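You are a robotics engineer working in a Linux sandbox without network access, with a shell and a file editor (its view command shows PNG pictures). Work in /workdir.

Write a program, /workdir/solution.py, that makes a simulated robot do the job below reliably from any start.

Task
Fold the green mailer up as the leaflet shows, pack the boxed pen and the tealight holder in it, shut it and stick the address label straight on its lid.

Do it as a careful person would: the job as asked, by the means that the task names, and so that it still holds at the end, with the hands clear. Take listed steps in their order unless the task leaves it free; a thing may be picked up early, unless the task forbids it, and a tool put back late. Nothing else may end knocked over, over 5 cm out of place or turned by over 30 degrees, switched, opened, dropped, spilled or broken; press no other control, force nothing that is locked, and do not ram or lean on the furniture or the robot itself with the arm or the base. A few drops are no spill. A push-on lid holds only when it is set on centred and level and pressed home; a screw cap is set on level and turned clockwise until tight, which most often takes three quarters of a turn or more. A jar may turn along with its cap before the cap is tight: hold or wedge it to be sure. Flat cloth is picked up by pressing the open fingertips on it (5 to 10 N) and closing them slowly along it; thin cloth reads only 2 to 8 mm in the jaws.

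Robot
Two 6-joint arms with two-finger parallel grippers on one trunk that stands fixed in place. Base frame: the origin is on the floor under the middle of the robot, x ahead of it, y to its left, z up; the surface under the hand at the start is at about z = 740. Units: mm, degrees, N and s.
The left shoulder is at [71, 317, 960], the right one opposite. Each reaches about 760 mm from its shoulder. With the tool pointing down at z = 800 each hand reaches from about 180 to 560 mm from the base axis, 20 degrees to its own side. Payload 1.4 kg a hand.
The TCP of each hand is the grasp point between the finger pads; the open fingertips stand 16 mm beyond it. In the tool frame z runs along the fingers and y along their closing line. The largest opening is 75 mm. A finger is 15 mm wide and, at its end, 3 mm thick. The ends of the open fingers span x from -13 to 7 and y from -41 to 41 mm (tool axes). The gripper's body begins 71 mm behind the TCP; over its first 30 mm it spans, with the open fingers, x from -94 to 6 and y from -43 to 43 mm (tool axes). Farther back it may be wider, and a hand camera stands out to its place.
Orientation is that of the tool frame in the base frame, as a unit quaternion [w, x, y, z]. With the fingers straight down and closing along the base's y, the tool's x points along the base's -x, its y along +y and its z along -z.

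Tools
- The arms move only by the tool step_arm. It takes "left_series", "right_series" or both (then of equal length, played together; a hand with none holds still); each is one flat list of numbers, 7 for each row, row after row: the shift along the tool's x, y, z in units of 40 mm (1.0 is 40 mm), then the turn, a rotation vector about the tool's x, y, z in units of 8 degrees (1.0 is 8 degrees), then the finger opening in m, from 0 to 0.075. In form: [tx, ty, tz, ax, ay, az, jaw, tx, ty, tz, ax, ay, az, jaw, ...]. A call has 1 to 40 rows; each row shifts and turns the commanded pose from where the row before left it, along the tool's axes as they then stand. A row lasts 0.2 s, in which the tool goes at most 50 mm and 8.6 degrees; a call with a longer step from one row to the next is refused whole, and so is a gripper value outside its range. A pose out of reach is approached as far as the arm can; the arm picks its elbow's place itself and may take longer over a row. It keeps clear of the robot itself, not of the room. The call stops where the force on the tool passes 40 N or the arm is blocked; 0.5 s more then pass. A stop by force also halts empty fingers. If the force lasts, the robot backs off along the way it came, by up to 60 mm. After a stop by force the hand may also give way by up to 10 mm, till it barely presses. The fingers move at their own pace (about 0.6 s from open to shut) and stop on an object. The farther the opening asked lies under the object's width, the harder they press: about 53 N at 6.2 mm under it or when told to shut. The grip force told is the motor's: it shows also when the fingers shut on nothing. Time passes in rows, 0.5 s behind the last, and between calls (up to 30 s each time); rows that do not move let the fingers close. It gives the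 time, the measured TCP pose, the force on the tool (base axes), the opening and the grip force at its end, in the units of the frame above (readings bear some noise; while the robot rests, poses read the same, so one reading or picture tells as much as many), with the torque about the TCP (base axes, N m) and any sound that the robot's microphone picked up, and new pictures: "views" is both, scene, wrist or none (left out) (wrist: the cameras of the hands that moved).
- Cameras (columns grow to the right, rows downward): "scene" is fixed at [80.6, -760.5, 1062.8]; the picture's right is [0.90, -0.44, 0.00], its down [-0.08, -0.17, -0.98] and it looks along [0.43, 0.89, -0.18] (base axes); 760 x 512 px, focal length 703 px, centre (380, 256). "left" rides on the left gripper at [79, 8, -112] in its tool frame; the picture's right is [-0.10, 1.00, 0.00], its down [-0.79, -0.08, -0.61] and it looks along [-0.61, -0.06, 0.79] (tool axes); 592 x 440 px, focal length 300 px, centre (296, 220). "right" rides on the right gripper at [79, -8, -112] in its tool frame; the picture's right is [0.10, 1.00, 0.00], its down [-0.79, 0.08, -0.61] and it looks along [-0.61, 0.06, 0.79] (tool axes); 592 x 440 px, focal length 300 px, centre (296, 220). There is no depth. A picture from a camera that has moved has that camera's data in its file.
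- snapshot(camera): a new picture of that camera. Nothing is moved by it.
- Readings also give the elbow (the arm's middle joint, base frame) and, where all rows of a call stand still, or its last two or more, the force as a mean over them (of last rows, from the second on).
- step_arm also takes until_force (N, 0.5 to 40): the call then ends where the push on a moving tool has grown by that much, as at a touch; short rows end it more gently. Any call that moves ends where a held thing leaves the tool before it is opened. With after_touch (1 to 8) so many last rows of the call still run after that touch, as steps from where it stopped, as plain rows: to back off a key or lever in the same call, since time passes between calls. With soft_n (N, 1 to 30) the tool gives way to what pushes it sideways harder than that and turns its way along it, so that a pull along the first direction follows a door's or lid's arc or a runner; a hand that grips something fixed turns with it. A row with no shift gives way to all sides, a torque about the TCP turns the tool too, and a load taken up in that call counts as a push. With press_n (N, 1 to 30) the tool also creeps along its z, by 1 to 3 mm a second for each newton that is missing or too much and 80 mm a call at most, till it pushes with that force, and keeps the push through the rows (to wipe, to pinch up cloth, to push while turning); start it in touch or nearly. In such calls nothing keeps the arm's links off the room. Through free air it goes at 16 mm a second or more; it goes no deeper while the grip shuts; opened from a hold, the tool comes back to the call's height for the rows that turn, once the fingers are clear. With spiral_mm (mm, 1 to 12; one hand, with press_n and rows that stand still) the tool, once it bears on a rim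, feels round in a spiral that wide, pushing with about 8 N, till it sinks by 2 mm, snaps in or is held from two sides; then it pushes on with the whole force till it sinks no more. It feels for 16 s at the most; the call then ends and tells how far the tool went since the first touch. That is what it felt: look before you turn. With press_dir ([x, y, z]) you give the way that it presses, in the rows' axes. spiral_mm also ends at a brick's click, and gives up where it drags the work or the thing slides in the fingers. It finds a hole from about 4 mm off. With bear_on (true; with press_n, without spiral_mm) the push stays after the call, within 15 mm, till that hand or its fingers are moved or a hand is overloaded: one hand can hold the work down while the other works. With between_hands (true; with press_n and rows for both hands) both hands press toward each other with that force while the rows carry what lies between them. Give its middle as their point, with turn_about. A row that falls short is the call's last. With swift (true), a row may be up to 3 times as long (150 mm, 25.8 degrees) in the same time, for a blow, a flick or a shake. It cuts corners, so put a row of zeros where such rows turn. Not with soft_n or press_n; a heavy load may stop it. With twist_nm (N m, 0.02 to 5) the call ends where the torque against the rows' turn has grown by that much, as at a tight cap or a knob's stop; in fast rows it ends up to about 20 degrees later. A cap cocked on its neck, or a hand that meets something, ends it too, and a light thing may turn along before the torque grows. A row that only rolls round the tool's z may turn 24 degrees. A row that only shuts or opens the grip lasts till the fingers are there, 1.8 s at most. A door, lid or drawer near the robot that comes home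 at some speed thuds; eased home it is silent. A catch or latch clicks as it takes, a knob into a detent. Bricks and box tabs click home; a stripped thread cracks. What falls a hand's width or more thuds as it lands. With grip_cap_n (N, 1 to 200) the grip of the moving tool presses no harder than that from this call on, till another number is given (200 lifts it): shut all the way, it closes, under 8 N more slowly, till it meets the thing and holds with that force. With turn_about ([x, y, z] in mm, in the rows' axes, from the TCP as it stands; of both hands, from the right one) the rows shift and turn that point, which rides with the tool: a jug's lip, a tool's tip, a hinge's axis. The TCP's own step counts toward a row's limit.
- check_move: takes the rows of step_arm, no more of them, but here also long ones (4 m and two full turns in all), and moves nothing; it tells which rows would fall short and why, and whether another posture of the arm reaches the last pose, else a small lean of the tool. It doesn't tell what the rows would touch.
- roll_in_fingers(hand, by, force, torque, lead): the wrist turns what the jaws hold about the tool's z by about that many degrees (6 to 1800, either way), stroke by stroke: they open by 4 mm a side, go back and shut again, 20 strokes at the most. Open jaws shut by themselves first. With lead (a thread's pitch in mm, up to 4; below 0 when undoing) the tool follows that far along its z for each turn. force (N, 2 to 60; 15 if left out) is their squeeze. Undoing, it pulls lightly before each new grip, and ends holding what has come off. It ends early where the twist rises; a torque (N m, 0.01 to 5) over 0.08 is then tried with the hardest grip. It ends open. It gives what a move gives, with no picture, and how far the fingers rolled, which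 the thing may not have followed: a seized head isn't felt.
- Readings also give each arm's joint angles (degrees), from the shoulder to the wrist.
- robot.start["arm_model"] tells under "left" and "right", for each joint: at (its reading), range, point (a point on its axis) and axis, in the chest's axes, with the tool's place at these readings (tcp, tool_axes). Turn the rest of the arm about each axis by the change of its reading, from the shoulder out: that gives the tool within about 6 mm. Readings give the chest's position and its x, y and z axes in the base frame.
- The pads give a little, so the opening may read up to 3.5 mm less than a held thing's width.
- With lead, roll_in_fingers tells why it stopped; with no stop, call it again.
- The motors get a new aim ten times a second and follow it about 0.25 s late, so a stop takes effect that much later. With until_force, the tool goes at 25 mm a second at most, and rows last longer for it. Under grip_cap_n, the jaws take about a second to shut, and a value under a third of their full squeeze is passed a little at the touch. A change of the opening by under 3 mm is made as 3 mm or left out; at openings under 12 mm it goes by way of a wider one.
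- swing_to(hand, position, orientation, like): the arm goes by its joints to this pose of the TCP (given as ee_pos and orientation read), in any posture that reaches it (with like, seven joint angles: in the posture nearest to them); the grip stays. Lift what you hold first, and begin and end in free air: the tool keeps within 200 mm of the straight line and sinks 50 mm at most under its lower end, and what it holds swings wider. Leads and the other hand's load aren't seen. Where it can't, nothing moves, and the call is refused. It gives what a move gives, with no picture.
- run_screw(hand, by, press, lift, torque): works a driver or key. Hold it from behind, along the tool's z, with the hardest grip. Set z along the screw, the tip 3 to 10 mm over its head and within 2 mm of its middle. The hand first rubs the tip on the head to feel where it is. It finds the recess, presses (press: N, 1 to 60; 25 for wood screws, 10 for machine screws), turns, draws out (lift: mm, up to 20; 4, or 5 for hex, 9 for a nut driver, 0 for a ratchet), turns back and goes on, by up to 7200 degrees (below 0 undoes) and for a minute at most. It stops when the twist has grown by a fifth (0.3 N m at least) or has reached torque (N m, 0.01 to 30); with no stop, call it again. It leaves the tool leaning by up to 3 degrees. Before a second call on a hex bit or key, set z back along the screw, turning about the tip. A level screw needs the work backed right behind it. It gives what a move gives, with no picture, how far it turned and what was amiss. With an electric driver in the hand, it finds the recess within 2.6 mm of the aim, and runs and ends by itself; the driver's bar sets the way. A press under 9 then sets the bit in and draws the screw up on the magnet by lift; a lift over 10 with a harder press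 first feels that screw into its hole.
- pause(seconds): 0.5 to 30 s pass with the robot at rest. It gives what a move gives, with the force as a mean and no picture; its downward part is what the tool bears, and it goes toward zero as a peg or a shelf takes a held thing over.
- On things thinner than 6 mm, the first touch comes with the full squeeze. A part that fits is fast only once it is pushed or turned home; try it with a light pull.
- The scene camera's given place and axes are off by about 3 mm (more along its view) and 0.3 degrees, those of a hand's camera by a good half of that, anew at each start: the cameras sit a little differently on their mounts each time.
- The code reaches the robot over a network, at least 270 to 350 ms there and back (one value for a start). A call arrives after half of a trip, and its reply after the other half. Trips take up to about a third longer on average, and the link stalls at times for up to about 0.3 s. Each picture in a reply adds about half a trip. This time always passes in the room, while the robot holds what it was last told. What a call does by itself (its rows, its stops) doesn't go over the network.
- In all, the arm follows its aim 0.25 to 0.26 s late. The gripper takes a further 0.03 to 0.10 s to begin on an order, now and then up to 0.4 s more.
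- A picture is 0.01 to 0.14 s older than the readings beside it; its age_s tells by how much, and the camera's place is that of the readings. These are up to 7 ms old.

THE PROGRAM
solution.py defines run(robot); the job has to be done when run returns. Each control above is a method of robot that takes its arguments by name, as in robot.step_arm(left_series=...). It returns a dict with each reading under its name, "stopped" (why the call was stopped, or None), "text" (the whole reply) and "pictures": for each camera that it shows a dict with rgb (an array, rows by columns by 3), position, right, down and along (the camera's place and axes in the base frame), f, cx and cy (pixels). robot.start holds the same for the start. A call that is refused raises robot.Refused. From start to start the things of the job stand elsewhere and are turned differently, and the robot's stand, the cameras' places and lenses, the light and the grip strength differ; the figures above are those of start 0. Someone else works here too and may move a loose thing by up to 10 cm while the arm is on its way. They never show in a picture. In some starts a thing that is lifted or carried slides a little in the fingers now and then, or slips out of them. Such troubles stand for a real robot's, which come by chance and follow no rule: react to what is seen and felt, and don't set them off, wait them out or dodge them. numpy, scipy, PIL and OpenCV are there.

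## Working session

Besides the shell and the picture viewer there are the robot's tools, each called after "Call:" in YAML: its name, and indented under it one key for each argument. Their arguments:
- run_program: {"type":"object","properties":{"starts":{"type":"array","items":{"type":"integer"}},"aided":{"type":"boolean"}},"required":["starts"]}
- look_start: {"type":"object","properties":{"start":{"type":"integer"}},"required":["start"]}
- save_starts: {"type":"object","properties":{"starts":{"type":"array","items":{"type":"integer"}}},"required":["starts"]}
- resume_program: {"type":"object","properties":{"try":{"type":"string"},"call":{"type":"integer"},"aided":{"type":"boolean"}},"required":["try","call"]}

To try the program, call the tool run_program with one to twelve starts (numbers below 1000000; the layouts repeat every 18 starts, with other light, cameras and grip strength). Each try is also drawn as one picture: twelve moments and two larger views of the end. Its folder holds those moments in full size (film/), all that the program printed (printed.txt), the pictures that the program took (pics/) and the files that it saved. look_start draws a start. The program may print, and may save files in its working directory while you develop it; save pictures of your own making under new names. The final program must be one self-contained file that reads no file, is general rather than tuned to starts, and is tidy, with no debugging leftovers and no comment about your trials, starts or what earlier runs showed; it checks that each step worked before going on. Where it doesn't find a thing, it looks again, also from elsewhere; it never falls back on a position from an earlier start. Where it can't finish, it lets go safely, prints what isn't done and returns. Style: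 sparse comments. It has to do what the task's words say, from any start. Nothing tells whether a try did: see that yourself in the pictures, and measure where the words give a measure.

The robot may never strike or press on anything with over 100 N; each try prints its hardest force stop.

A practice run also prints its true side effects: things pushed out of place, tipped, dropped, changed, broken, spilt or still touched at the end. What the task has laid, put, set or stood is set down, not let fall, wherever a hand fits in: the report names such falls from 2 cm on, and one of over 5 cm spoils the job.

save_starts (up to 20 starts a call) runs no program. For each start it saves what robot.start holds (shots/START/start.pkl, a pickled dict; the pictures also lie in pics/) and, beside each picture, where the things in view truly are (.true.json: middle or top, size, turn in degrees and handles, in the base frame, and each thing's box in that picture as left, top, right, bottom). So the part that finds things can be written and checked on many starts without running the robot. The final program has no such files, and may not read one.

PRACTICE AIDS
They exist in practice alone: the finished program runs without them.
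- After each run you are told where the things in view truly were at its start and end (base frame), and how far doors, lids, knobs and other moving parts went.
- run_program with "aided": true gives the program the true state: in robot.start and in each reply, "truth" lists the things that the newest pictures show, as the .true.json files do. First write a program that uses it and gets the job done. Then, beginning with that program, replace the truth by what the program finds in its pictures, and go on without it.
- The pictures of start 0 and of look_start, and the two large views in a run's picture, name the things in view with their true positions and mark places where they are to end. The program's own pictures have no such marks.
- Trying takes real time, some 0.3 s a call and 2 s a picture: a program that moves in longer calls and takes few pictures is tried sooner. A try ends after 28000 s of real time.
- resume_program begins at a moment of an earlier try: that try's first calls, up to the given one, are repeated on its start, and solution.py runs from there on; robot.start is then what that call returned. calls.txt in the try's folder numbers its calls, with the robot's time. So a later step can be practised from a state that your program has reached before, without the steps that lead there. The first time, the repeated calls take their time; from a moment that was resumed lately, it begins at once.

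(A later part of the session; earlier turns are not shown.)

```bash
cd /workdir && cat src/30_sight.py src/34_desk.py src/36_things.py
```

```text
# ---------------------------------------------------------------- pictures


class View:
    """A picture with the pose T of its camera."""

    def __init__(self, name, picture):
        self.name, self.f = name, picture['f']
        self.centre = vec(picture['cx'], picture['cy']) - 0.5
        axes = np.c_[picture['right'], picture['down'], picture['along']]
        self.given = self.T = pose(picture['position'], Rotation.from_matrix(axes).as_matrix())
        self.rgb = cv2.GaussianBlur(picture['rgb'].astype(np.float32), (0, 0), 0.7)
        r, g, b = cv2.split(self.rgb)
        self.excess = g - r
        self.green, self.yellow = (g - r) / (g + r + 20), (g - b) / (g + b + 20)
        self.clear = np.ones(g.shape, np.float32)

    def pixel(self, P, T=None):
        Q = apply(inv(self.T if T is None else T), P)
        return np.where(Q[..., 2:] > 15, Q[..., :2] / np.maximum(Q[..., 2:], 1) * self.f + self.centre, -1e4)

    def ray(self, px):
        px = (np.asarray(px, float) - self.centre) / self.f
        return np.concatenate([px, np.ones(px.shape[:-1] + (1,))], -1) @ self.T[:3, :3].T

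    def onto(self, px, z):
        ray, eye = self.ray(px), self.T[:3, 3]
        return eye + ray * (z - eye[2]) / np.minimum(ray[..., 2:], -1e-3)

    def hide(self, parts):
        """Marks where the robot is in the way."""
        for part in parts:
            Q = apply(inv(self.T), part[:, :3])
            ahead = Q[:, 2] > part[:, 3] + 12
            if ahead.sum() < 2:
                continue
            ring = np.array([(cosd(a), sind(a)) for a in range(0, 360, 45)])
            spread = (part[ahead, 3] + 2.5)[:, None, None] * ring
            px = (Q[ahead, None, :2] + spread) / Q[ahead, None, 2:] * self.f + self.centre
            cv2.fillConvexPoly(self.clear, cv2.convexHull(np.int32(np.clip(px.reshape(-1, 2), -5000, 5000))), 0.0)


def sample(image, px, blank=0.0):
    flat = np.float32(px).reshape(-1, 2)
    rows = np.zeros((-(-len(flat) // 1024) * 1024 or 1024, 2), np.float32)
    rows[:len(flat)] = flat
    out = cv2.remap(image, rows.reshape(-1, 1024, 2), None, cv2.INTER_LINEAR, borderValue=(blank,) * 3)
    return out.reshape((-1,) + image.shape[2:])[:len(flat)].reshape(np.shape(px)[:-1] + image.shape[2:])


def across(view, P, along, T=None):
    """Where edge points show, and the picture's unit normal to the edge there."""
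    px = view.pixel(P, T)
    t = view.pixel(P + along, T) - px
    return px, np.c_[t[:, 1], -t[:, 0]] / np.maximum(np.linalg.norm(t, axis=1), 1e-9)[:, None]


def nearest_peak(response, offsets, valid):
    """In each row, the place of the strong valid peak that lies nearest to the middle."""
    left, mid, right = response[:, :-2], response[:, 1:-1], response[:, 2:]
    peak = valid[:, 1:-1] & (mid >= left) & (mid > right)
    peak &= mid > 0.5 * np.where(peak, mid, 0).max(1, keepdims=True)
    k = np.where(peak, np.abs(offsets[1:-1]), np.inf).argmin(1)
    rows = np.arange(len(k))
    a, b, c = left[rows, k], mid[rows, k], right[rows, k]
    shift = np.clip(0.5 * (a - c) / np.minimum(a - 2 * b + c, -1e-6), -1, 1)
    return offsets[1:-1][k] + shift * (offsets[1] - offsets[0]), peak.any(1)


FINGER_OUTLINE = np.array([(-29.1, 0.8, -12.6), (-19.1, 0.1, -0.7), (-6.9, 0, 12.4), (-4.2, -0.1, 14.1),
                           (4.9, 0.2, 15.1), (6.2, 2.4, 14.2), (5.9, 7.5, -12.2), (6.3, 22.2, -48.1)])


def camera_mount(view, mount, jaw):
    """The camera's pose in the tool frame, from the outline of the open fingers."""
    P, along = [], []
    for sign in (1, -1):
        line = (FINGER_OUTLINE + vec(0, jaw / 2, 0)) * vec(1, sign, 1)
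        for a, b in zip(line[:-1], line[1:]):
            count = int(max(3, np.linalg.norm(b - a) / 2.5))
            P += [a + (b - a) * t for t in (np.arange(count) + 0.5) / count]
            along += [unit(b - a) * sign] * count
    P, along, light, x = np.array(P), np.array(along), view.rgb.mean(-1), np.zeros(6)

    def placed(x):
        return mount @ pose(x[:3], rot(x[3:]))

    for reach in (10, 4, 2, 2):
        px, n = across(view, P, along, placed(x))
        t = np.arange(-reach - 1.5, reach + 1.6, 0.5)
        profile = sample(light, px[:, None] + t[:, None] * n[:, None])
        rise = profile[:, 4:] - profile[:, :-4]
        shift, ok = nearest_peak(rise, t[2:-2], rise > 12)
        seen = px + shift[:, None] * n
        x = least_squares(lambda x: np.r_[2 * ((view.pixel(P, placed(x)) - seen) * n).sum(1)[ok], x[:3] / 1.5,
                                          x[3:] / 0.2], x, loss='soft_l1').x
    return placed(x), np.mean(ok & (np.abs(shift) < 0.6))


# ---------------------------------------------------------------- tracking the mailer

ERRORS = {'left': slice(0, 24), 'right': slice(24, 48), 'scene': slice(48, 54)}
PLACE, ANGLES = slice(54, 57), slice(57, 73)


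class Outline:
    """The edges of the card that a view should show: steps from green to anything else, and cut edges on green."""

    def __init__(self, view, frames):
        F, eye = np.array(frames)[RIM_PANEL], view.T[:3, 3]
        P = on_panels(frames, RIM[:, :3], RIM_PANEL)
        out, face = np.einsum('nij,nj->ni', F[:, :3, :3], RIM[:, 3:6]), F[:, :3, 2]
        face = face * np.sign(((eye - P) * face).sum(1))[:, None]
        keep = sample(view.clear, view.pixel(P)) > 0.99
        P, out, face, cut, panel = P[keep], out[keep], face[keep], RIM[keep, 6] > 0, RIM_PANEL[keep]
        edge, along = P + face * CARD / 2, np.cross(out, face)
        px, n = across(view, edge, along)
        n *= np.sign(((view.pixel(edge + out) - px) * n).sum(1))[:, None]
        width = ((view.pixel(edge - face * CARD) - px) * n).sum(1)
        far = np.linalg.norm(edge - eye, axis=1)
        seen = (1 - card_hit(frames, eye, edge)) * far < 2

        def green_at(offset):
            return np.isfinite(card_hit(frames, eye, eye + view.ray(px + offset[:, None] * n)))

        inner, outer = green_at(np.full(len(px), -3.0)), green_at(np.maximum(width, 0) + 3)
        step = seen & inner & ~outer & ~green_at(np.full(len(px), 1.5))
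        line = seen & inner & outer & cut & (width > 1.0)
        keep = step | line
        self.P, self.n, self.line = np.where(line[:, None], P, edge)[keep], n[keep], line[keep]
        self.width, self.panel, self.scale = width[keep], panel[keep], view.f / far[keep]
        self.view, self.frames, self.px = view, frames, view.pixel(self.P)

    def slopes(self):
        """How far the edges move in the picture with the camera's pose, the mailer's place and the folds."""
        T, rad = self.view.T, np.pi / 180
        Q = apply(inv(T), self.P)
        g = np.c_[self.n, -(self.n * Q[:, :2]).sum(1) / Q[:, 2]] * self.view.f / Q[:, 2:]
        w = g @ T[:3, :3].T
        columns = [-g, np.cross(g, Q) * rad, w[:, :2], np.cross(self.P - self.frames[0][:3, 3], w)[:, 2:] * rad]
        for k in range(1, len(PANELS)):
            F = self.frames[k]
            turn = np.cross(self.P - apply(F, PANELS[k].pivot), w) @ (F[:3, :3] @ PANELS[k].axis)
            columns.append((turn * CARRIES[self.panel, k] * rad)[:, None])
        return np.hstack(columns)

    def measure(self, reach):
        """How many pixels from its place each edge is seen, and whether it is seen."""
        view, most = self.view, np.ceil(np.max(reach, initial=2))
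        t = np.arange(-most - 4.5, most + 4.6, 0.5)
        px = self.px[:, None] + t[:, None] * self.n[:, None]
        green, excess, clear = (sample(image, px) for image in (view.green, view.excess, view.clear))

        def at(profile, steps):
            return profile[:, 8 + steps:len(t) - 8 + steps]

        near = (np.abs(t[8:-8]) <= np.reshape(reach, (-1, 1))) & (at(clear, -6) > 0.99) & (at(clear, 6) > 0.99)
        fall = at(excess, -2) - at(excess, 2)
        step = nearest_peak(fall, t[8:-8], near & (at(green, -6) > 0.08) & (at(green, 5) < 0.04) & (fall > 5))
        wide = (self.width > 4)[:, None]
        rims = np.where(wide, np.minimum(at(excess, -8), at(excess, 8)), np.minimum(at(excess, -6), at(excess, 6)))
        dip = rims - (at(excess, -1) + at(excess, 1)) / 2
        line = nearest_peak(dip, t[8:-8], near & (rims > 9) & (dip > 0.45 * rims))
        return np.where(self.line, line[0], step[0]), np.where(self.line, line[1], step[1])


class Tracker:
    """Kalman filter over the errors of both arms and of the scene camera, the mailer's place and its folds."""

    def __init__(self):
        self.x = np.zeros(73)
        self.P = np.diag(np.r_[ERROR_SPREAD, ERROR_SPREAD, 3, 3, 6, 0.3, 0.3, 0.3, 100, 100, 30, np.full(16, 0.3)] ** 2)
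        self.mount = {}

    @property
    def place(self):
        return self.x[PLACE]

    @property
    def M(self):
        return lying(self.place)

    def error(self, side):
        return self.x[ERRORS[side]]

    def angle(self, name):
        return self.x[ANGLES][FOLDS.index(name)]

    def doubt(self, name):
        return np.sqrt(np.diag(self.P)[ANGLES][FOLDS.index(name)])

    def frames(self):
        return panel_frames(self.M, self.x[ANGLES])

    def expect(self, name, angle, doubt):
        k = ANGLES.start + FOLDS.index(name)
        self.P[k, :] = self.P[:, k] = 0
        self.x[k], self.P[k, k] = angle, doubt ** 2

    def loosen(self, shift, turn):
        self.P[PLACE, PLACE] += np.diag(vec(shift, shift, turn) ** 2)

    def camera(self, view, x=None):
        e = (self.x if x is None else x)[ERRORS[view.name]]
        if view.name == 'scene':
            return view.given @ pose(e[:3], rot(e[3:]))
        return true_pose(view.name, view.joints, e) @ self.mount[view.name]

    def fit(self, view, reaches=(30, 18, 10, 6, 3, 2, 2)):
        """Takes in a picture if enough of the card's edges are found in it; gives the share found of each panel."""
        start = self.camera(view)
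        H = np.zeros((25, 73))
        H[6:, 54:] = np.eye(19)
        for k in range(73)[ERRORS[view.name]]:
            D = inv(start) @ self.camera(view, self.x + 0.01 * np.eye(73)[k])
            H[:6, k] = np.r_[D[:3, 3], rotvec(D[:3, :3])] / 0.01
        wobble = 0.2 if view.name == 'scene' else 1.0
        S = H @ self.P @ H.T + np.diag(np.r_[np.full(3, 0.5 * wobble), np.full(3, 0.12 * wobble), np.full(19, 0.02)] ** 2)
        prior, y = np.linalg.inv(S), np.zeros(25)
        for most in reaches:
            view.T = start @ pose(y[:3], rot(y[3:6]))
            edges = Outline(view, panel_frames(lying(self.place + y[6:9]), self.x[ANGLES] + y[9:]))
            J = edges.slopes()
            miss, found = edges.measure(np.clip(3 * np.sqrt((J @ S * J).sum(1)), 2, most))
            step, noise = np.zeros(25), 0.5 + edges.scale * np.where(edges.line, 1.5, 1.0)
            for _ in range(4):
                weight = found / (1 + ((miss - J @ step) / (0.3 + most / 3)) ** 2) / noise ** 2
                A = prior + (J.T * weight) @ J
                step = np.linalg.solve(A, J.T @ (weight * miss) - prior @ y)
            y += step
        view.T = start @ pose(y[:3], rot(y[3:6]))
        view.edges, view.good = edges, found & (np.abs(miss - J @ step) < 0.8 + 0.6 * edges.scale)
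        view.share, view.surprise = view.good.sum() / (len(found) + 10), y @ prior @ y
        if view.share < 0.4:
            view.T = start
            return False
        gain = self.P @ H.T @ prior
        self.x += gain @ y
        self.P -= gain @ (S - np.linalg.inv(A)) @ gain.T
        self.P = (self.P + self.P.T) / 2
        return True

    def search(self, views, shift, turn):
        """Looks for the mailer, folded as it is believed to be, far round its last place."""
        frames = panel_frames(np.eye(4), self.x[ANGLES])
        inner, outer = (on_panels(frames, RIM[:, :3] + d * RIM[:, 3:6], RIM_PANEL) for d in (-9, 12))
        place, tests = self.place.copy(), []
        for view in views:
            view.T = self.camera(view)
            card, wood = (view.green > 0.08) & (view.yellow > 0.03), (view.green < -0.05) & (view.yellow > 0.09)
            free = np.isinf(card_hit(frames, apply(inv(self.M), view.T[:3, 3]), outer))
            tests.append((view, cv2.GaussianBlur((np.float32(card) - 0.7 * wood) * view.clear, (0, 0), 1.5),
                          np.vstack([inner[::5], outer[free][::3]]),
                          np.r_[np.ones(len(inner[::5])), -np.ones(len(outer[free][::3]))]))
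        for reach, step, swing, notch in ((shift, 12, turn, 5), (12, 3, 6, 1.5)):
            offsets = np.c_[grid(*[np.arange(-reach, reach + 1, step)] * 2)]
            offsets, best = np.c_[offsets, np.zeros(len(offsets))], (-np.inf, place)
            for yaw in np.arange(-swing, swing + 0.1, notch):
                M = lying(place + vec(0, 0, yaw))
                score = sum(sample(image, view.pixel(apply(M, P) + offsets[:, None])) @ sign
                            for view, image, P, sign in tests)
                if score.max() > best[0]:
                    best = score.max(), place + offsets[score.argmax()] + vec(0, 0, yaw)
            place = best[1]
        self.P[PLACE, :] = self.P[:, PLACE] = 0
        self.x[PLACE] = place
        self.loosen(10, 3)
        return best[0]
# ---------------------------------------------------------------- the room on the desk

CELL = 6.0
CORNER, CELLS = vec(120, -750, DESK), (130, 250, 50)
PLINTH = pose((41, 0, 826)), vec(131, 520, 46)


def tint(rgb):
    r, g, b = np.moveaxis(np.log(rgb + 6), -1, 0)
    return np.stack([r - g, g - b, g], -1)


def wood_tints(views, M):
    """For each camera, the colour of the desk round the flat blank."""
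    ring = RIM[:, :3] + 12 * RIM[:, 3:6]
    ring = apply(M, ring[card_distance(shaped(), np.c_[ring, np.zeros(len(ring))]) > 8])
    found = {}
    for view in views:
        px = view.pixel(ring)
        found.setdefault(view.name, []).append(tint(sample(view.rgb, px))[sample(view.clear, px) > 0.99])
    return {name: np.median(np.vstack(rows), 0) for name, rows in found.items()}


def block_distance(block, P):
    T, half = block
    return np.linalg.norm(np.maximum(np.abs(apply(inv(T), P)) - half, 0), axis=-1)


class Desk:
    """Whatever is not seen as bare wood stands in the way, as high as no picture sees wood past it."""

    def __init__(self, views, M):
        self.wood = wood_tints(views, M)
        floor = self.cells()[..., 0, :].reshape(-1, 3)
        masks = [self.bare(view, M) for view in views]
        wood = sum(sample(mask[0], view.pixel(floor)) > 0.9 for view, mask in zip(views, masks)).reshape(CELLS[:2]) > 0
        along = wood[:, 40:-40].mean(1)
        self.edge = CORNER[0] + CELL * np.argmax(along > 0.4 * along[:50].max())
        taken, self.solid = floor[:, 0] > max(self.edge + 15, 190), np.zeros(CELLS, bool)
        for level in range(CELLS[2]):
            for view, mask in zip(views, masks):
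                P = floor[taken] + UP * CELL * level
                ray = view.T[:3, 3] - P
                flat = ray[:, 2] < (0.2 if level else 0.45) * np.linalg.norm(ray, axis=1)
                taken[taken] = flat | (sample(mask[1], view.pixel(P)) < 0.9)
            if not level:
                taken = ndimage.binary_opening(taken.reshape(CELLS[:2]), np.ones((3, 3)), border_value=1).ravel()
            self.solid[..., level] = taken.reshape(CELLS[:2])
        self.tall = self.solid[..., -1].copy()
        # What is tall in the middle is the leaflet, which leans back.
        for level in range(CELLS[2]):
            behind = np.pad(self.tall, ((int(0.45 * level), 0), (0, 0)))[:CELLS[0]]
            self.solid[:, 50:-50, level] &= (behind | ~self.tall)[:, 50:-50]
        self.furnish([])

    @staticmethod
    def cells():
        return (CORNER + CELL * grid(*[np.arange(count) for count in CELLS])).reshape(CELLS + (3,))

    def bare(self, view, M):
        off = tint(view.rgb) - self.wood[view.name]
        wood = (np.abs(off[..., 0]) < 0.09) & (np.abs(off[..., 1]) < 0.16) & (np.abs(off[..., 2] + 0.1) < 0.7)
        card = np.zeros(wood.shape, np.uint8)
        for panel in PANELS:
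            px = view.pixel(apply(M, panel.corners))
            if px.min() > -1e4:
                cv2.fillConvexPoly(card, np.int32(px), 1)
        card = cv2.dilate(card, np.ones((9, 9))) & (view.green > -0.03)
        return [cv2.morphologyEx(mask * view.clear, cv2.MORPH_OPEN, np.ones((5, 5))) for mask in (wood, wood | (card > 0))]

    def furnish(self, blocks):
        """Puts blocks of known size in the place of the low heaps that stand there."""
        cells = self.cells()
        for block in blocks:
            near = block_distance(block, cells[..., 0, :] + UP * (block[0][2, 3] - DESK)) < 60
            self.solid[near & ~self.tall] = False
        gaps = [block_distance(block, cells) for block in blocks + [PLINTH]]
        self.field = np.float32(np.min(gaps + [ndimage.distance_transform_edt(~self.solid, CELL) - CELL], 0))

    def distance(self, balls):
        cell = np.rint((balls[..., :3] - CORNER) / CELL).astype(int)
        inside = np.clip(cell, 0, np.subtract(CELLS, 1))
        above = CELL * np.maximum(cell[..., 2] - inside[..., 2], 0)
        return self.field[inside[..., 0], inside[..., 1], inside[..., 2]] + above - balls[..., 3]
# ---------------------------------------------------------------- the things on the desk

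TRAY_TOP, FEEDER_TOP = 9.0, 75.0


def level(height):
    return pose(UP * (DESK + height))


def soft(x):
    return np.clip(x, 0, 1)


def whiteness(off):
    return soft((off[..., 2] - off[..., 1] + 0.05) / 0.3) * soft((-0.04 - off[..., 0]) / 0.06)


def plan_view(views, images, P):
    """The images' mean at a square grid of points; steep views count most."""
    total, count = 3e-5, 1e-4
    for view, image in zip(views, images):
        px, ray = view.pixel(P), view.T[:3, 3] - P
        weight = (ray[:, 2] ** 2 / (ray * ray).sum(1)) ** 3 * sample(view.clear, px)
        total, count = total + weight * sample(image, px), count + weight
    return np.float32(total / count).reshape(int(len(P) ** 0.5), -1)


class Thing:
    """Known by the colour of its top against a band round it; half is half its length and width, or its radius."""

    def __init__(self, name, half, height, least, likeness):
        self.name, self.half, self.height, self.least, self.likeness = name, vec(*half), height, least, likeness
        self.round = len(half) == 1

    def template(self, yaw, step):
        count = int((np.linalg.norm(self.half) + 10) / step)
        P = grid(*[step * np.arange(-count, count + 1)] * 2) @ rz(yaw)[:2, :2]
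        beyond = np.linalg.norm(P, axis=1) - self.half if self.round else (np.abs(P) - self.half).max(1)
        inside = soft(0.5 - beyond / 3)
        band, rim = soft(0.5 - (beyond - 8) / 3) - inside, inside * soft(0.5 + (beyond + 8) / 3)
        return np.float32((inside / inside.sum() + rim / rim.sum()) / 2 - band / band.sum()).reshape(2 * count + 1, -1)

    def locate(self, views, wood, plane, near, reach):
        """The place (x, y, yaw) of its top in a plane, and whether it is there."""
        images = [np.float32(self.likeness(tint(view.rgb) - wood[view.name])) for view in views]
        place, yaws = vec(*near[:2], 0), np.arange(-180, 0, 7.5)
        for reach, step in ((reach, 3.0), (6, 0.75)):
            span = np.arange(-1, 1, step / (reach + self.half.max() + 24)) * (reach + self.half.max() + 24)
            P = grid(place[0] + span, place[1] + span, [0])
            plan, best = plan_view(views, images, apply(plane, P)), 0.0
            if not self.round:
                plan = cv2.morphologyEx(plan, cv2.MORPH_CLOSE, np.ones((2 * int(7 / step) + 1,) * 2))
            for yaw in [0.0] if self.round else yaws:
                score = cv2.filter2D(plan, -1, self.template(yaw, step), borderType=cv2.BORDER_CONSTANT)
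                if score.max() > best:
                    best, place = score.max(), vec(*P[score.argmax(), :2], yaw)
            yaws = place[2] + np.arange(-6, 6.1, 0.5)
        self.score = best
        return place, best > self.least


PEN = Thing('boxed pen', (67.5, 20), 17, 0.38, lambda off: soft((-0.44 - off[..., 1]) / 0.16))
TEALIGHT = Thing('tealight holder', (18.5,), 20, 0.52, lambda off: (whiteness(off) - soft(off[..., 0] / 0.1 + 0.2)) / 2)
LABEL = Thing('address label', (32, 43), 0, 0.58, whiteness)
TRAY = Thing('tray', (81, 96), 0, 0.4, lambda off: soft((-0.06 - off[..., 0]) / 0.08) * soft((off[..., 0] + 0.62) / 0.1))


def stock(views, desk):
    """Finds the things, and enters them in the map of the desk."""
    places = {}
    for thing, foot in ((PEN, TRAY_TOP), (TEALIGHT, TRAY_TOP), (TRAY, TRAY_TOP), (LABEL, FEEDER_TOP)):
        near, reach = (places[PEN], 110) if thing is TRAY else ((450, 0), 620)
        places[thing], found = thing.locate(views, desk.wood, level(foot + thing.height), near, reach)
        if not found:
            raise Failed(f'the {thing.name} was not found')
    ahead, behind = desk.distance(moved(lying(places[LABEL]), np.array([(0, -70, 20, 0), (0, 70, 20, 0)])))
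    places[LABEL][2] += 180 * (ahead < behind)
    sizes = {PEN: (68, 20, 28), TEALIGHT: (26, 26, 29), TRAY: (85, 100, TRAY_TOP), LABEL: (32, 43, FEEDER_TOP)}
    desk.furnish([(lying(places[thing]), vec(*half)) for thing, half in sizes.items()]
                 + [(lying(places[LABEL]) @ pose((0, 40, 0)), vec(60, 59, FEEDER_TOP))])
    return places
```

```bash
cd /workdir && cat src/40_rig.py src/45_plan.py src/50_look.py
```

```text
# ---------------------------------------------------------------- moving the arms

LAG = vec(0.15, 0.34, 0.25, 0.22, 0.2, 0.2)
STIFFNESS = vec(80, 80, 80, 30, 25, 25)
PARK = {side: pose((300, 340 * SIDE[side], 950), rz(-20 * SIDE[side]) @ ry(-10) @ DOWN) for side in SIDE}


def touch(point, R, x=0.0, y=0.0):
    """The pose that brings the fingertips, or a spot beside them, to a point."""
    return pose(np.asarray(point, float) - R @ (TIP + vec(x, y, 0)), R)


class Arm:
    def __init__(self, side, reply):
        self.side, self.jaw, self.load = side, 75.0, []
        self.reset(reply)

    def reset(self, reply):
        self.command = read_pose(reply, self.side)
        self.joints = solve_arm(self.side, self.command)[0]
        self.lean, self.trim, self.push, self.rests = np.zeros(6), np.zeros(6), np.zeros(3), 0.2

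    def rested(self, reply):
        """Where the free hand comes to rest tells what pose the robot is really aiming at."""
        self.rests += 1
        expected, found = chain(self.side, self.joints + self.trim)[0], read_pose(reply, self.side)
        nearer = blend(expected, found, max(0.15, 1 / self.rests, 1 - 3 / (apart(expected, found)[0] + 0.1)))
        self.command = nearer @ inv(expected) @ self.command

    def lead_in(self, steps):
        joints, jaw, push = steps[0]
        return [(self.joints + s * (joints - self.joints), jaw, s * push) for s in (0.25, 0.5, 0.75)] + steps

    def row(self, joints, jaw, push):
        """Rows that take the joints there, allowing for their friction and for a push on something."""
        self.lean = np.clip(self.lean + (joints - self.joints) / 0.15, -1, 1)
        self.trim *= np.exp(-np.abs(joints - self.joints) / 10)
        self.joints, self.jaw, self.push = joints, jaw, push
        T, points, axes = chain(self.side, joints)
        torque = np.cross(axes, apply(T, TIP) - points) @ push / 1000
        goal = chain(self.side, joints + self.lean * LAG + self.trim + np.degrees(torque / STIFFNESS))[0]
        step, self.command = inv(self.command) @ goal, goal
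        return list(step[:3, 3] / 40) + list(rotvec(step[:3, :3]) / 8) + [np.clip(jaw, 0, 75) / 1000]


class Rig:
    """The robot, moved by true poses. A way is a list of stops: pose, jaw opening and push."""

    def __init__(self, robot):
        self.robot, self.reply = robot, robot.start
        self.arms = {side: Arm(side, self.reply) for side in SIDE}
        self.track, self.holder, self.desk, self.places, self.clicks = Tracker(), None, None, {}, 0

    def read_joints(self, side):
        return solve_arm(side, read_pose(self.reply, side))[0]

    def tool(self, side):
        return true_pose(side, self.read_joints(side), self.track.error(side))

    def aim(self, side):
        return true_pose(side, self.arms[side].joints, self.track.error(side))

    def gap(self, side):
        return self.reply[side + '_finger_gap']

    def parts(self, side):
        return arm_parts(side, self.tool(side), self.gap(side))

    def views(self):
        views = [View(name, picture) for name, picture in self.reply.get('pictures', {}).items()]
        for view in views:
            if view.name != 'scene':
                view.joints = self.read_joints(view.name)
                self.track.mount.setdefault(view.name, inv(read_pose(self.reply, view.name)) @ view.given)
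            view.T = self.track.camera(view)
            for side in SIDE:
                view.hide(self.parts(side)[:3] if side == view.name else self.parts(side))
        return views

    def snap(self, *cameras):
        """Pictures from these cameras; those of the last move are used where there are any."""
        for camera in cameras:
            pictures = self.reply.get('pictures') or {}
            if camera not in pictures:
                self.reply = {**self.reply, 'pictures': {**pictures, **self.robot.snapshot(camera=camera)['pictures']}}
        return self.views()

    def play(self, steps, watch=False, views=None, **options):
        """Plays lists of (joints, jaw, push), one for each arm that moves, in the same time."""
        count = max(len(s) for s in steps.values())
        steps = {side: [s[k] for k in np.rint(np.linspace(0, len(s) - 1, count)).astype(int)] for side, s in steps.items()}
        if self.holder and self.holder not in steps:
            arm = self.arms[self.holder]
            steps[self.holder] = [(arm.joints, arm.jaw, np.r_[-0.6 * push[:2], arm.push[2]])
                                  for _, _, push in steps[OTHER[self.holder]]]
        while count:
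            series = {side + '_series': [float(n) for step in s[:40] for n in self.arms[side].row(*step)]
                      for side, s in steps.items()}
            if views and count <= 40:
                series['views'] = views
            try:
                self.reply = self.robot.step_arm(**series, **options)
                trouble = self.reply['stopped'] or 'short' in self.reply['text'] and 'a move fell short'
            except self.robot.Refused as refusal:
                trouble = str(refusal)
            self.clicks += 'click' in self.reply['text']
            if trouble:
                for side in steps:
                    self.arms[side].reset(self.reply)
                slip = re.search(r'row (\d+).*held thing left', trouble)
                if watch or not slip:
                    raise Failed(trouble)
                steps = {side: self.arms[side].lead_in(s[int(slip[1]) - 1:]) for side, s in steps.items()}
            else:
                steps = {side: s[40:] for side, s in steps.items()}
            count = max(len(s) for s in steps.values())

    def line(self, side, way, speed=12.0):
        """Steps along straight lines through the stops of a way."""
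        arm, error, offset = self.arms[side], self.track.error(side), pose(TIP)
        last, steps = (self.aim(side) @ offset, arm.jaw, arm.push), []
        for goal in [(T @ offset, jaw, vec(*push)) for T, jaw, push in way]:
            distance, angle = apart(last[0], goal[0])
            count = int(np.ceil(max(distance / speed, angle / 5, abs(goal[1] - last[1]) / 15,
                                    np.linalg.norm(goal[2] - last[2]) / 5, 1)))
            for s in np.arange(1, count + 1) / count:
                joints, margin = joints_for(side, blend(last[0], goal[0], s) @ inv(offset), error)
                if margin < 0.5:
                    raise Failed(f'the {side} arm does not reach there')
                steps.append((joints, last[1] + s * (goal[1] - last[1]), last[2] + s * (goal[2] - last[2])))
            last = goal
        return steps

    def move(self, side, way, speed=12.0, **options):
        self.play({side: self.line(side, way, speed)}, **options)

    def grip(self, side, jaw, rows=3, **options):
        arm = self.arms[side]
        self.play({side: [(arm.joints, jaw, arm.push)] * rows}, **options)

    def let_go(self, side, jaw=30, back=60, **options):
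        T, self.holder = self.aim(side), None if self.holder == side else self.holder
        self.move(side, [(T, jaw / 2, FREE), (T, jaw, FREE), (T @ pose((0, 0, -back)), jaw, FREE)], **options)

    def settle(self, side, within=1.0):
        """Takes up what friction has left between the aim and the free hand."""
        arm = self.arms[side]
        for _ in range(3):
            if np.linalg.norm(apply(self.tool(side), TIP) - apply(self.aim(side), TIP)) < within:
                return
            arm.trim += np.clip(arm.joints - self.read_joints(side), -1.5, 1.5) * 0.8
            self.play({side: [(arm.joints, arm.jaw, arm.push)]})

    def room(self, side, T, jaw):
        """The least distance of an arm from everything known, for a pose or a stack of poses."""
        balls = joined(arm_parts(side, T, jaw)[:-1] + [moved(T, load) for load in self.arms[side].load])
        things = self.desk.distance(balls) if self.desk else block_distance(PLINTH, balls[..., :3]) - balls[..., 3]
        gaps = [balls[..., 2] - balls[..., 3] - DESK, card_distance(self.track.frames(), balls), things]
        return np.minimum(np.min(gaps, 0).min(-1), between(balls, joined(self.parts(OTHER[side]))) - 14)

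    def route(self, side, goal, jaw):
        """Postures that take an arm to the goal through free air."""
        error, start = self.track.error(side), self.aim(side)
        last, margin = joints_for(side, goal, error)
        if margin < 0.5:
            raise Failed(f'the {side} arm does not reach there')
        ends = (start, self.room(side, start, self.arms[side].jaw)), (goal, self.room(side, goal, jaw))

        def spare(a, b):
            distance, angle = apart(chain(side, a)[0], chain(side, b)[0])
            T = np.array([true_pose(side, q, error) for q in np.linspace(a, b, 3 + int(max(distance / 18, angle / 8)))[1:]])
            need = [room - 2 + 0.1 * np.linalg.norm(T[:, :3, 3] - E[:3, 3], axis=1) for E, room in ends]
            return (self.room(side, T, jaw) - np.minimum(np.min(need, 0), 18)).min()

        def retreats(T):
            away = unit(arm_base(side) - T[:3, 3])
            poses = [shifted(T, UP * 60), T @ pose((0, 0, -70)), shifted(T, UP * 130), T @ pose((0, 0, -140)),
                     shifted(T, vec(0, SIDE[side] * 90, 90)), shifted(T, away * 90 + UP * 70)]
            return [q for q, margin in (joints_for(side, P, error) for P in poses) if margin > 1]

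        nodes = [self.arms[side].joints, last, solve_arm(side, PARK[side])[0]] + retreats(start) + retreats(goal)
        weights, known = vec(6, 5, 4, 2, 2, 1), {}
        cost = np.array([[20 + np.linalg.norm((a - b) * weights) for b in nodes] for a in nodes])
        while True:
            before, path = dijkstra(cost, indices=0, return_predecessors=True)[1], [1]
            while path[0] != 0:
                path.insert(0, before[path[0]])
            fresh = [leg for leg in zip(path[:-1], path[1:]) if leg not in known]
            if not fresh:
                return [nodes[k] for k in path]
            for i, k in fresh:
                known[i, k] = known[k, i] = spare(nodes[i], nodes[k])
                cost[i, k] = cost[k, i] = cost[i, k] + (known[i, k] < 0) * (3000 - 500 * known[i, k])

    def travel(self, side, goal, jaw=None, pace=1.0, **options):
        jaw = self.arms[side].jaw if jaw is None else jaw
        postures, steps = self.route(side, goal, jaw), []
        for a, b in zip(postures[:-1], postures[1:]):
            poses = [chain(side, q)[0] for q in np.linspace(a, b, 9)]
            distance, angle = 8 * np.max([apart(A, B) for A, B in zip(poses[:-1], poses[1:])], axis=0)
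            count = int(np.ceil(max(distance / 40, angle / 7, 0.01) / pace))
            steps += [(q, jaw, FREE) for q in np.linspace(a, b, count + 1)[1:]]
        self.play({side: steps + steps[-1:]}, **options)
        self.arms[side].rested(self.reply)

    def park(self, *sides):
        for side in sides:
            if apart(self.aim(side), PARK[side])[0] > 40:
                self.travel(side, PARK[side])


def stance(camera, out=0.0, back=0.0):
    """Fingers down; the camera sticks out toward an angle, and the tool leans outward and back."""
    return rot((-back, out, 0)) @ rz(camera) @ rx(180)


def natural(side, point, lean, spin=0.0):
    """The fingers at a point, pointing down and away from the shoulder."""
    way = point - arm_base(side)
    return touch(point, rz(atan2d(way[1], way[0])) @ ry(-lean) @ rz(spin * SIDE[side]) @ DOWN)


def mirrored(side, T):
    return vec(OUT[side], 1, 1, 1)[:, None] * T * vec(1, OUT[side], 1, 1)


class Hand:
    """A hand led in the mailer's frame as the right one would be; the left one does the mirror image."""

    def __init__(self, rig, side):
        self.rig, self.side = rig, side

    @property
    def other(self):
        return Hand(self.rig, OTHER[self.side])

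    def travel(self, stop, **options):
        self.rig.travel(self.side, self.rig.track.M @ mirrored(self.side, stop[0]), stop[1], **options)

    def steps(self, way, speed=12.0, places=None):
        frames = lying([self.rig.track.place] * len(way) if places is None else places)
        return self.rig.line(self.side, [(M @ mirrored(self.side, T), jaw, M[:3, :3] @ (vec(OUT[self.side], 1, 1) * push))
                                         for M, (T, jaw, push) in zip(frames, way)], speed)

    def move(self, way, speed=12.0, places=None, **options):
        """With places, the hand takes the mailer along to one for each stop."""
        self.rig.play({self.side: self.steps(way, speed, places)}, **options)
        if places is not None:
            self.rig.track.x[PLACE] = places[-1]

    def check_hold(self, what, least=1.0):
        if self.rig.gap(self.side) < least:
            raise Failed(f'the {self.side} hand has not got the {what}')
# ---------------------------------------------------------------- where to work

PLACES = grid(np.arange(280, 521, 20), np.arange(-220, 221, 20), np.arange(-150, 1, 7.5))
NEARBY = grid(*[np.arange(-14, 15, 7)] * 2, np.arange(-5, 6, 2.5))
BASE_CORNERS = grid([-HALF_U, HALF_U], [-HALF_V, HALF_V], [0], [0])


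class Scene:
    """A moment of the work: stops of the worker and its helper, and the folds as if the worker were the right hand.
    With a share under 1, the mailer is only so far on its way to the place."""

    def __init__(self, work=(), helper=(), share=1.0, **folds):
        self.work, self.helper, self.share, self.frames = work, helper, share, shaped(**folds)

    def hands(self, side):
        return [(hand, [(mirrored(hand, stop[0]), stop[1]) for stop in stops])
                for hand, stops in ((side, self.work), (OTHER[side], self.helper)) if len(stops)]

    def reach(self, rig, side, M):
        return sum(want(16, 5, np.min([solve_arm(hand, M @ T)[1] for T, _ in stops], 0)) for hand, stops in self.hands(side))

    def footing(self, rig, side, M):
        rim = on_panels(self.frames, RIM[:, :3], RIM_PANEL)[::5] * vec(OUT[side], 1, 1)
        tips = [(*apply(T, TIP), 12) for _, stops in self.hands(side) for T, _ in stops if apply(T, TIP)[2] < 5]
        borne = moved(M, np.vstack([BASE_CORNERS] + tips))
        return (want(4, 4, rig.desk.distance(moved(M, np.c_[rim, np.zeros(len(rim))])).min(-1))
                + want(0, 6, (borne[..., 0] - borne[..., 3]).min(-1) - rig.desk.edge))

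    def things(self, rig, side, M):
        return sum(want(10, 5, np.min([rig.desk.distance(joined(arm_parts(hand, M @ T, jaw)[:-1])).min(-1)
                                       for T, jaw in stops], 0)) for hand, stops in self.hands(side))

    def arms(self, rig, side, M):
        arms = [[arm_parts(hand, M @ T, jaw) for T, jaw in stops] for hand, stops in self.hands(side)]
        links = [moved(np.linalg.inv(M), joined(parts[6:])) * vec(OUT[side], 1, 1, 1) for arm in arms for parts in arm]
        cost = want(2, 6, card_distance(self.frames, joined(links)).min(-1)) if links else 0.0
        if len(arms) == 2:
            cost += want(28, 7, np.min([np.minimum(between(joined(a[6:]), joined(b[2:])), between(joined(a[2:]), joined(b[6:])))
                                        for a in arms[0] for b in arms[1]], 0))
        return cost


def want(need, scale, got):
    return np.exp(np.minimum((need - got) / scale, 12))


def on_the_way(stops=(), **folds):
    return [Scene(stops, share=share, **folds) for share in (0.3, 0.6, 1.0)]


def best_place(rig, side, scenes, origin=None):
    """How cramped these scenes are with the mailer at the best place for them, and that place."""
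    origin = rig.track.place if origin is None else origin

    def best(places):
        cost = np.linalg.norm((places - origin) * vec(1, 1, 3), axis=1) / 150
        for test, count in ((Scene.reach, 2000), (Scene.footing, 800), (Scene.things, 200), (Scene.arms, 2)):
            for scene in scenes:
                cost = cost + test(scene, rig, side, lying(origin + scene.share * (places - origin)))
            keep = np.argsort(cost)[:count]
            places, cost = places[keep], cost[keep]
        return cost[0], places

    cost, places = best(np.vstack([origin, *(place + NEARBY for place in best(PLACES)[1])]))
    return cost, places[0]
# ---------------------------------------------------------------- looking

CLOSE_UPS = ((0, 0, 0), (-25, 20, -85), (-20, -25, 85), (10, 25, 50), (-40, 0, 0), (5, -30, -50), (-30, 0, 60), (-30, 0, -60))
OVERVIEWS = ((330, 120, 5, -70), (430, 90, 15, 0), (380, 330, 5, 85), (330, 420, 5, 30), (380, 330, 5, -85))


def see(rig, folds=None, slid=2.0, cameras=()):
    """Brings the mailer's place up to date, and the folds that should now have these angles."""
    track, views = rig.track, rig.snap(*cameras)
    track.loosen(slid, slid / 2)
    for name, angle in (folds or {}).items():
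        track.expect(name, angle, 8)
    for view in views:
        track.fit(view)


def survey(rig):
    """Finds the flat blank, learns from it where hands and cameras truly are, and maps the desk."""
    track, views = rig.track, rig.views()
    track.x[PLACE] = 390, 0, -80
    track.search([view for view in views if view.name == 'scene'], 240, 100)
    for view in views:
        track.fit(view)

    def look_from(side, T):
        rig.travel(side, T, views='wrist')
        views.extend(rig.views())
        return views[-1]

    rig.park('right', 'left')
    for side in SIDE:
        taken = 0
        for pitch, roll, spin in CLOSE_UPS:
            T = natural(side, apply(track.M, (-30 * SIDE[side], 20, 0)), -pitch)
            T = touch(apply(T, TIP), T[:3, :3] @ DOWN @ rx(roll) @ rz(spin) @ DOWN) @ pose((0, 0, -115))
            if taken < 6 and joints_for(side, T, track.error(side))[1] > 4 and rig.room(side, T, 75) > 30:
                view = look_from(side, T)
                if not taken:
                    track.mount[side] = camera_mount(view, track.mount[side], rig.gap(side))[0]
                taken += track.fit(view)
        if taken < 3:
            raise Failed('the blank was not found')
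        for x, y, lean, spin in OVERVIEWS:
            track.fit(look_from(side, natural(side, vec(x, y * SIDE[side], 965), lean, spin)))
        track.fit(look_from(side, PARK[side]))
    views.append(rig.snap('scene')[-1])
    for view in views:
        view.T = track.camera(view)
    rig.desk = Desk(views, track.M)
    rig.places = stock(views, rig.desk)


def approach(hand, stop, **options):
    """Goes to the first stop of a way and looks; follows if the mailer is not where it was."""
    for _ in range(3):
        before = hand.rig.track.place.copy()
        hand.travel(stop, views='both', **options)
        see(hand.rig)
        if np.linalg.norm((hand.rig.track.place - before) * vec(1, 1, 2)) < 12:
            return
    raise Failed('the mailer does not keep its place')


def drag(rig, goal, spots, height):
    """Slides the mailer to a place under a fingertip of each hand."""
    for _ in range(5):
        start = rig.track.place.copy()
        if np.linalg.norm((goal - start) * vec(1, 1, 3)) < 14:
            return
        options = {side: [] for side in SIDE}
        for side, spot in itertools.product(SIDE, spots):
            T = np.array([natural(side, apply(M, (*spot, height + 1)), 18) for M in lying(np.linspace(start, goal, 9))])
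            balls = joined(arm_parts(side, T[::2], 0)[2:])
            cost = (want(14, 5, solve_arm(side, T)[1].min()) + want(15, 5, T[:, 0, 3].min() - rig.desk.edge)
                    + want(12, 5, rig.desk.distance(balls).min()) - (SIDE[side] * T[:, 1, 3]).mean() / 150)
            options[side].append((cost, T, balls))
        pairs = itertools.product(*(sorted(options[side], key=lambda option: option[0])[:7] for side in SIDE))
        pair = min(pairs, key=lambda p: p[0][0] + p[1][0] + want(30, 7, between(p[0][2], p[1][2]).min()))
        ways = {}
        for side, (_, T, _) in zip(SIDE, pair):
            pulls = [2.5 * step / max(np.linalg.norm(step), 1) for step in np.diff(T[:, :3, 3], axis=0)]
            ways[side] = ([(shifted(T[0], UP * 5), 0, FREE), (T[0], 0, FREE), (T[0], 0, -6 * UP)]
                          + [(P, 0, pull - 6 * UP) for P, pull in zip(T[1:], pulls)]
                          + [(T[-1], 0, -6 * UP), (T[-1], 0, FREE), (shifted(T[-1], UP * 40), 0, FREE)])
            rig.travel(side, shifted(T[0], UP * 35), 0, views='both')
            see(rig)
        if np.linalg.norm((rig.track.place - start) * vec(1, 1, 3)) < 20:
            for part, views in ((slice(0, 3), None), (slice(3, -3), None), (slice(-3, None), 'both')):
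                rig.play({side: rig.line(side, ways[side][part], 10) for side in SIDE}, views=views)
            rig.track.x[PLACE] = goal
            see(rig, slid=12)
```

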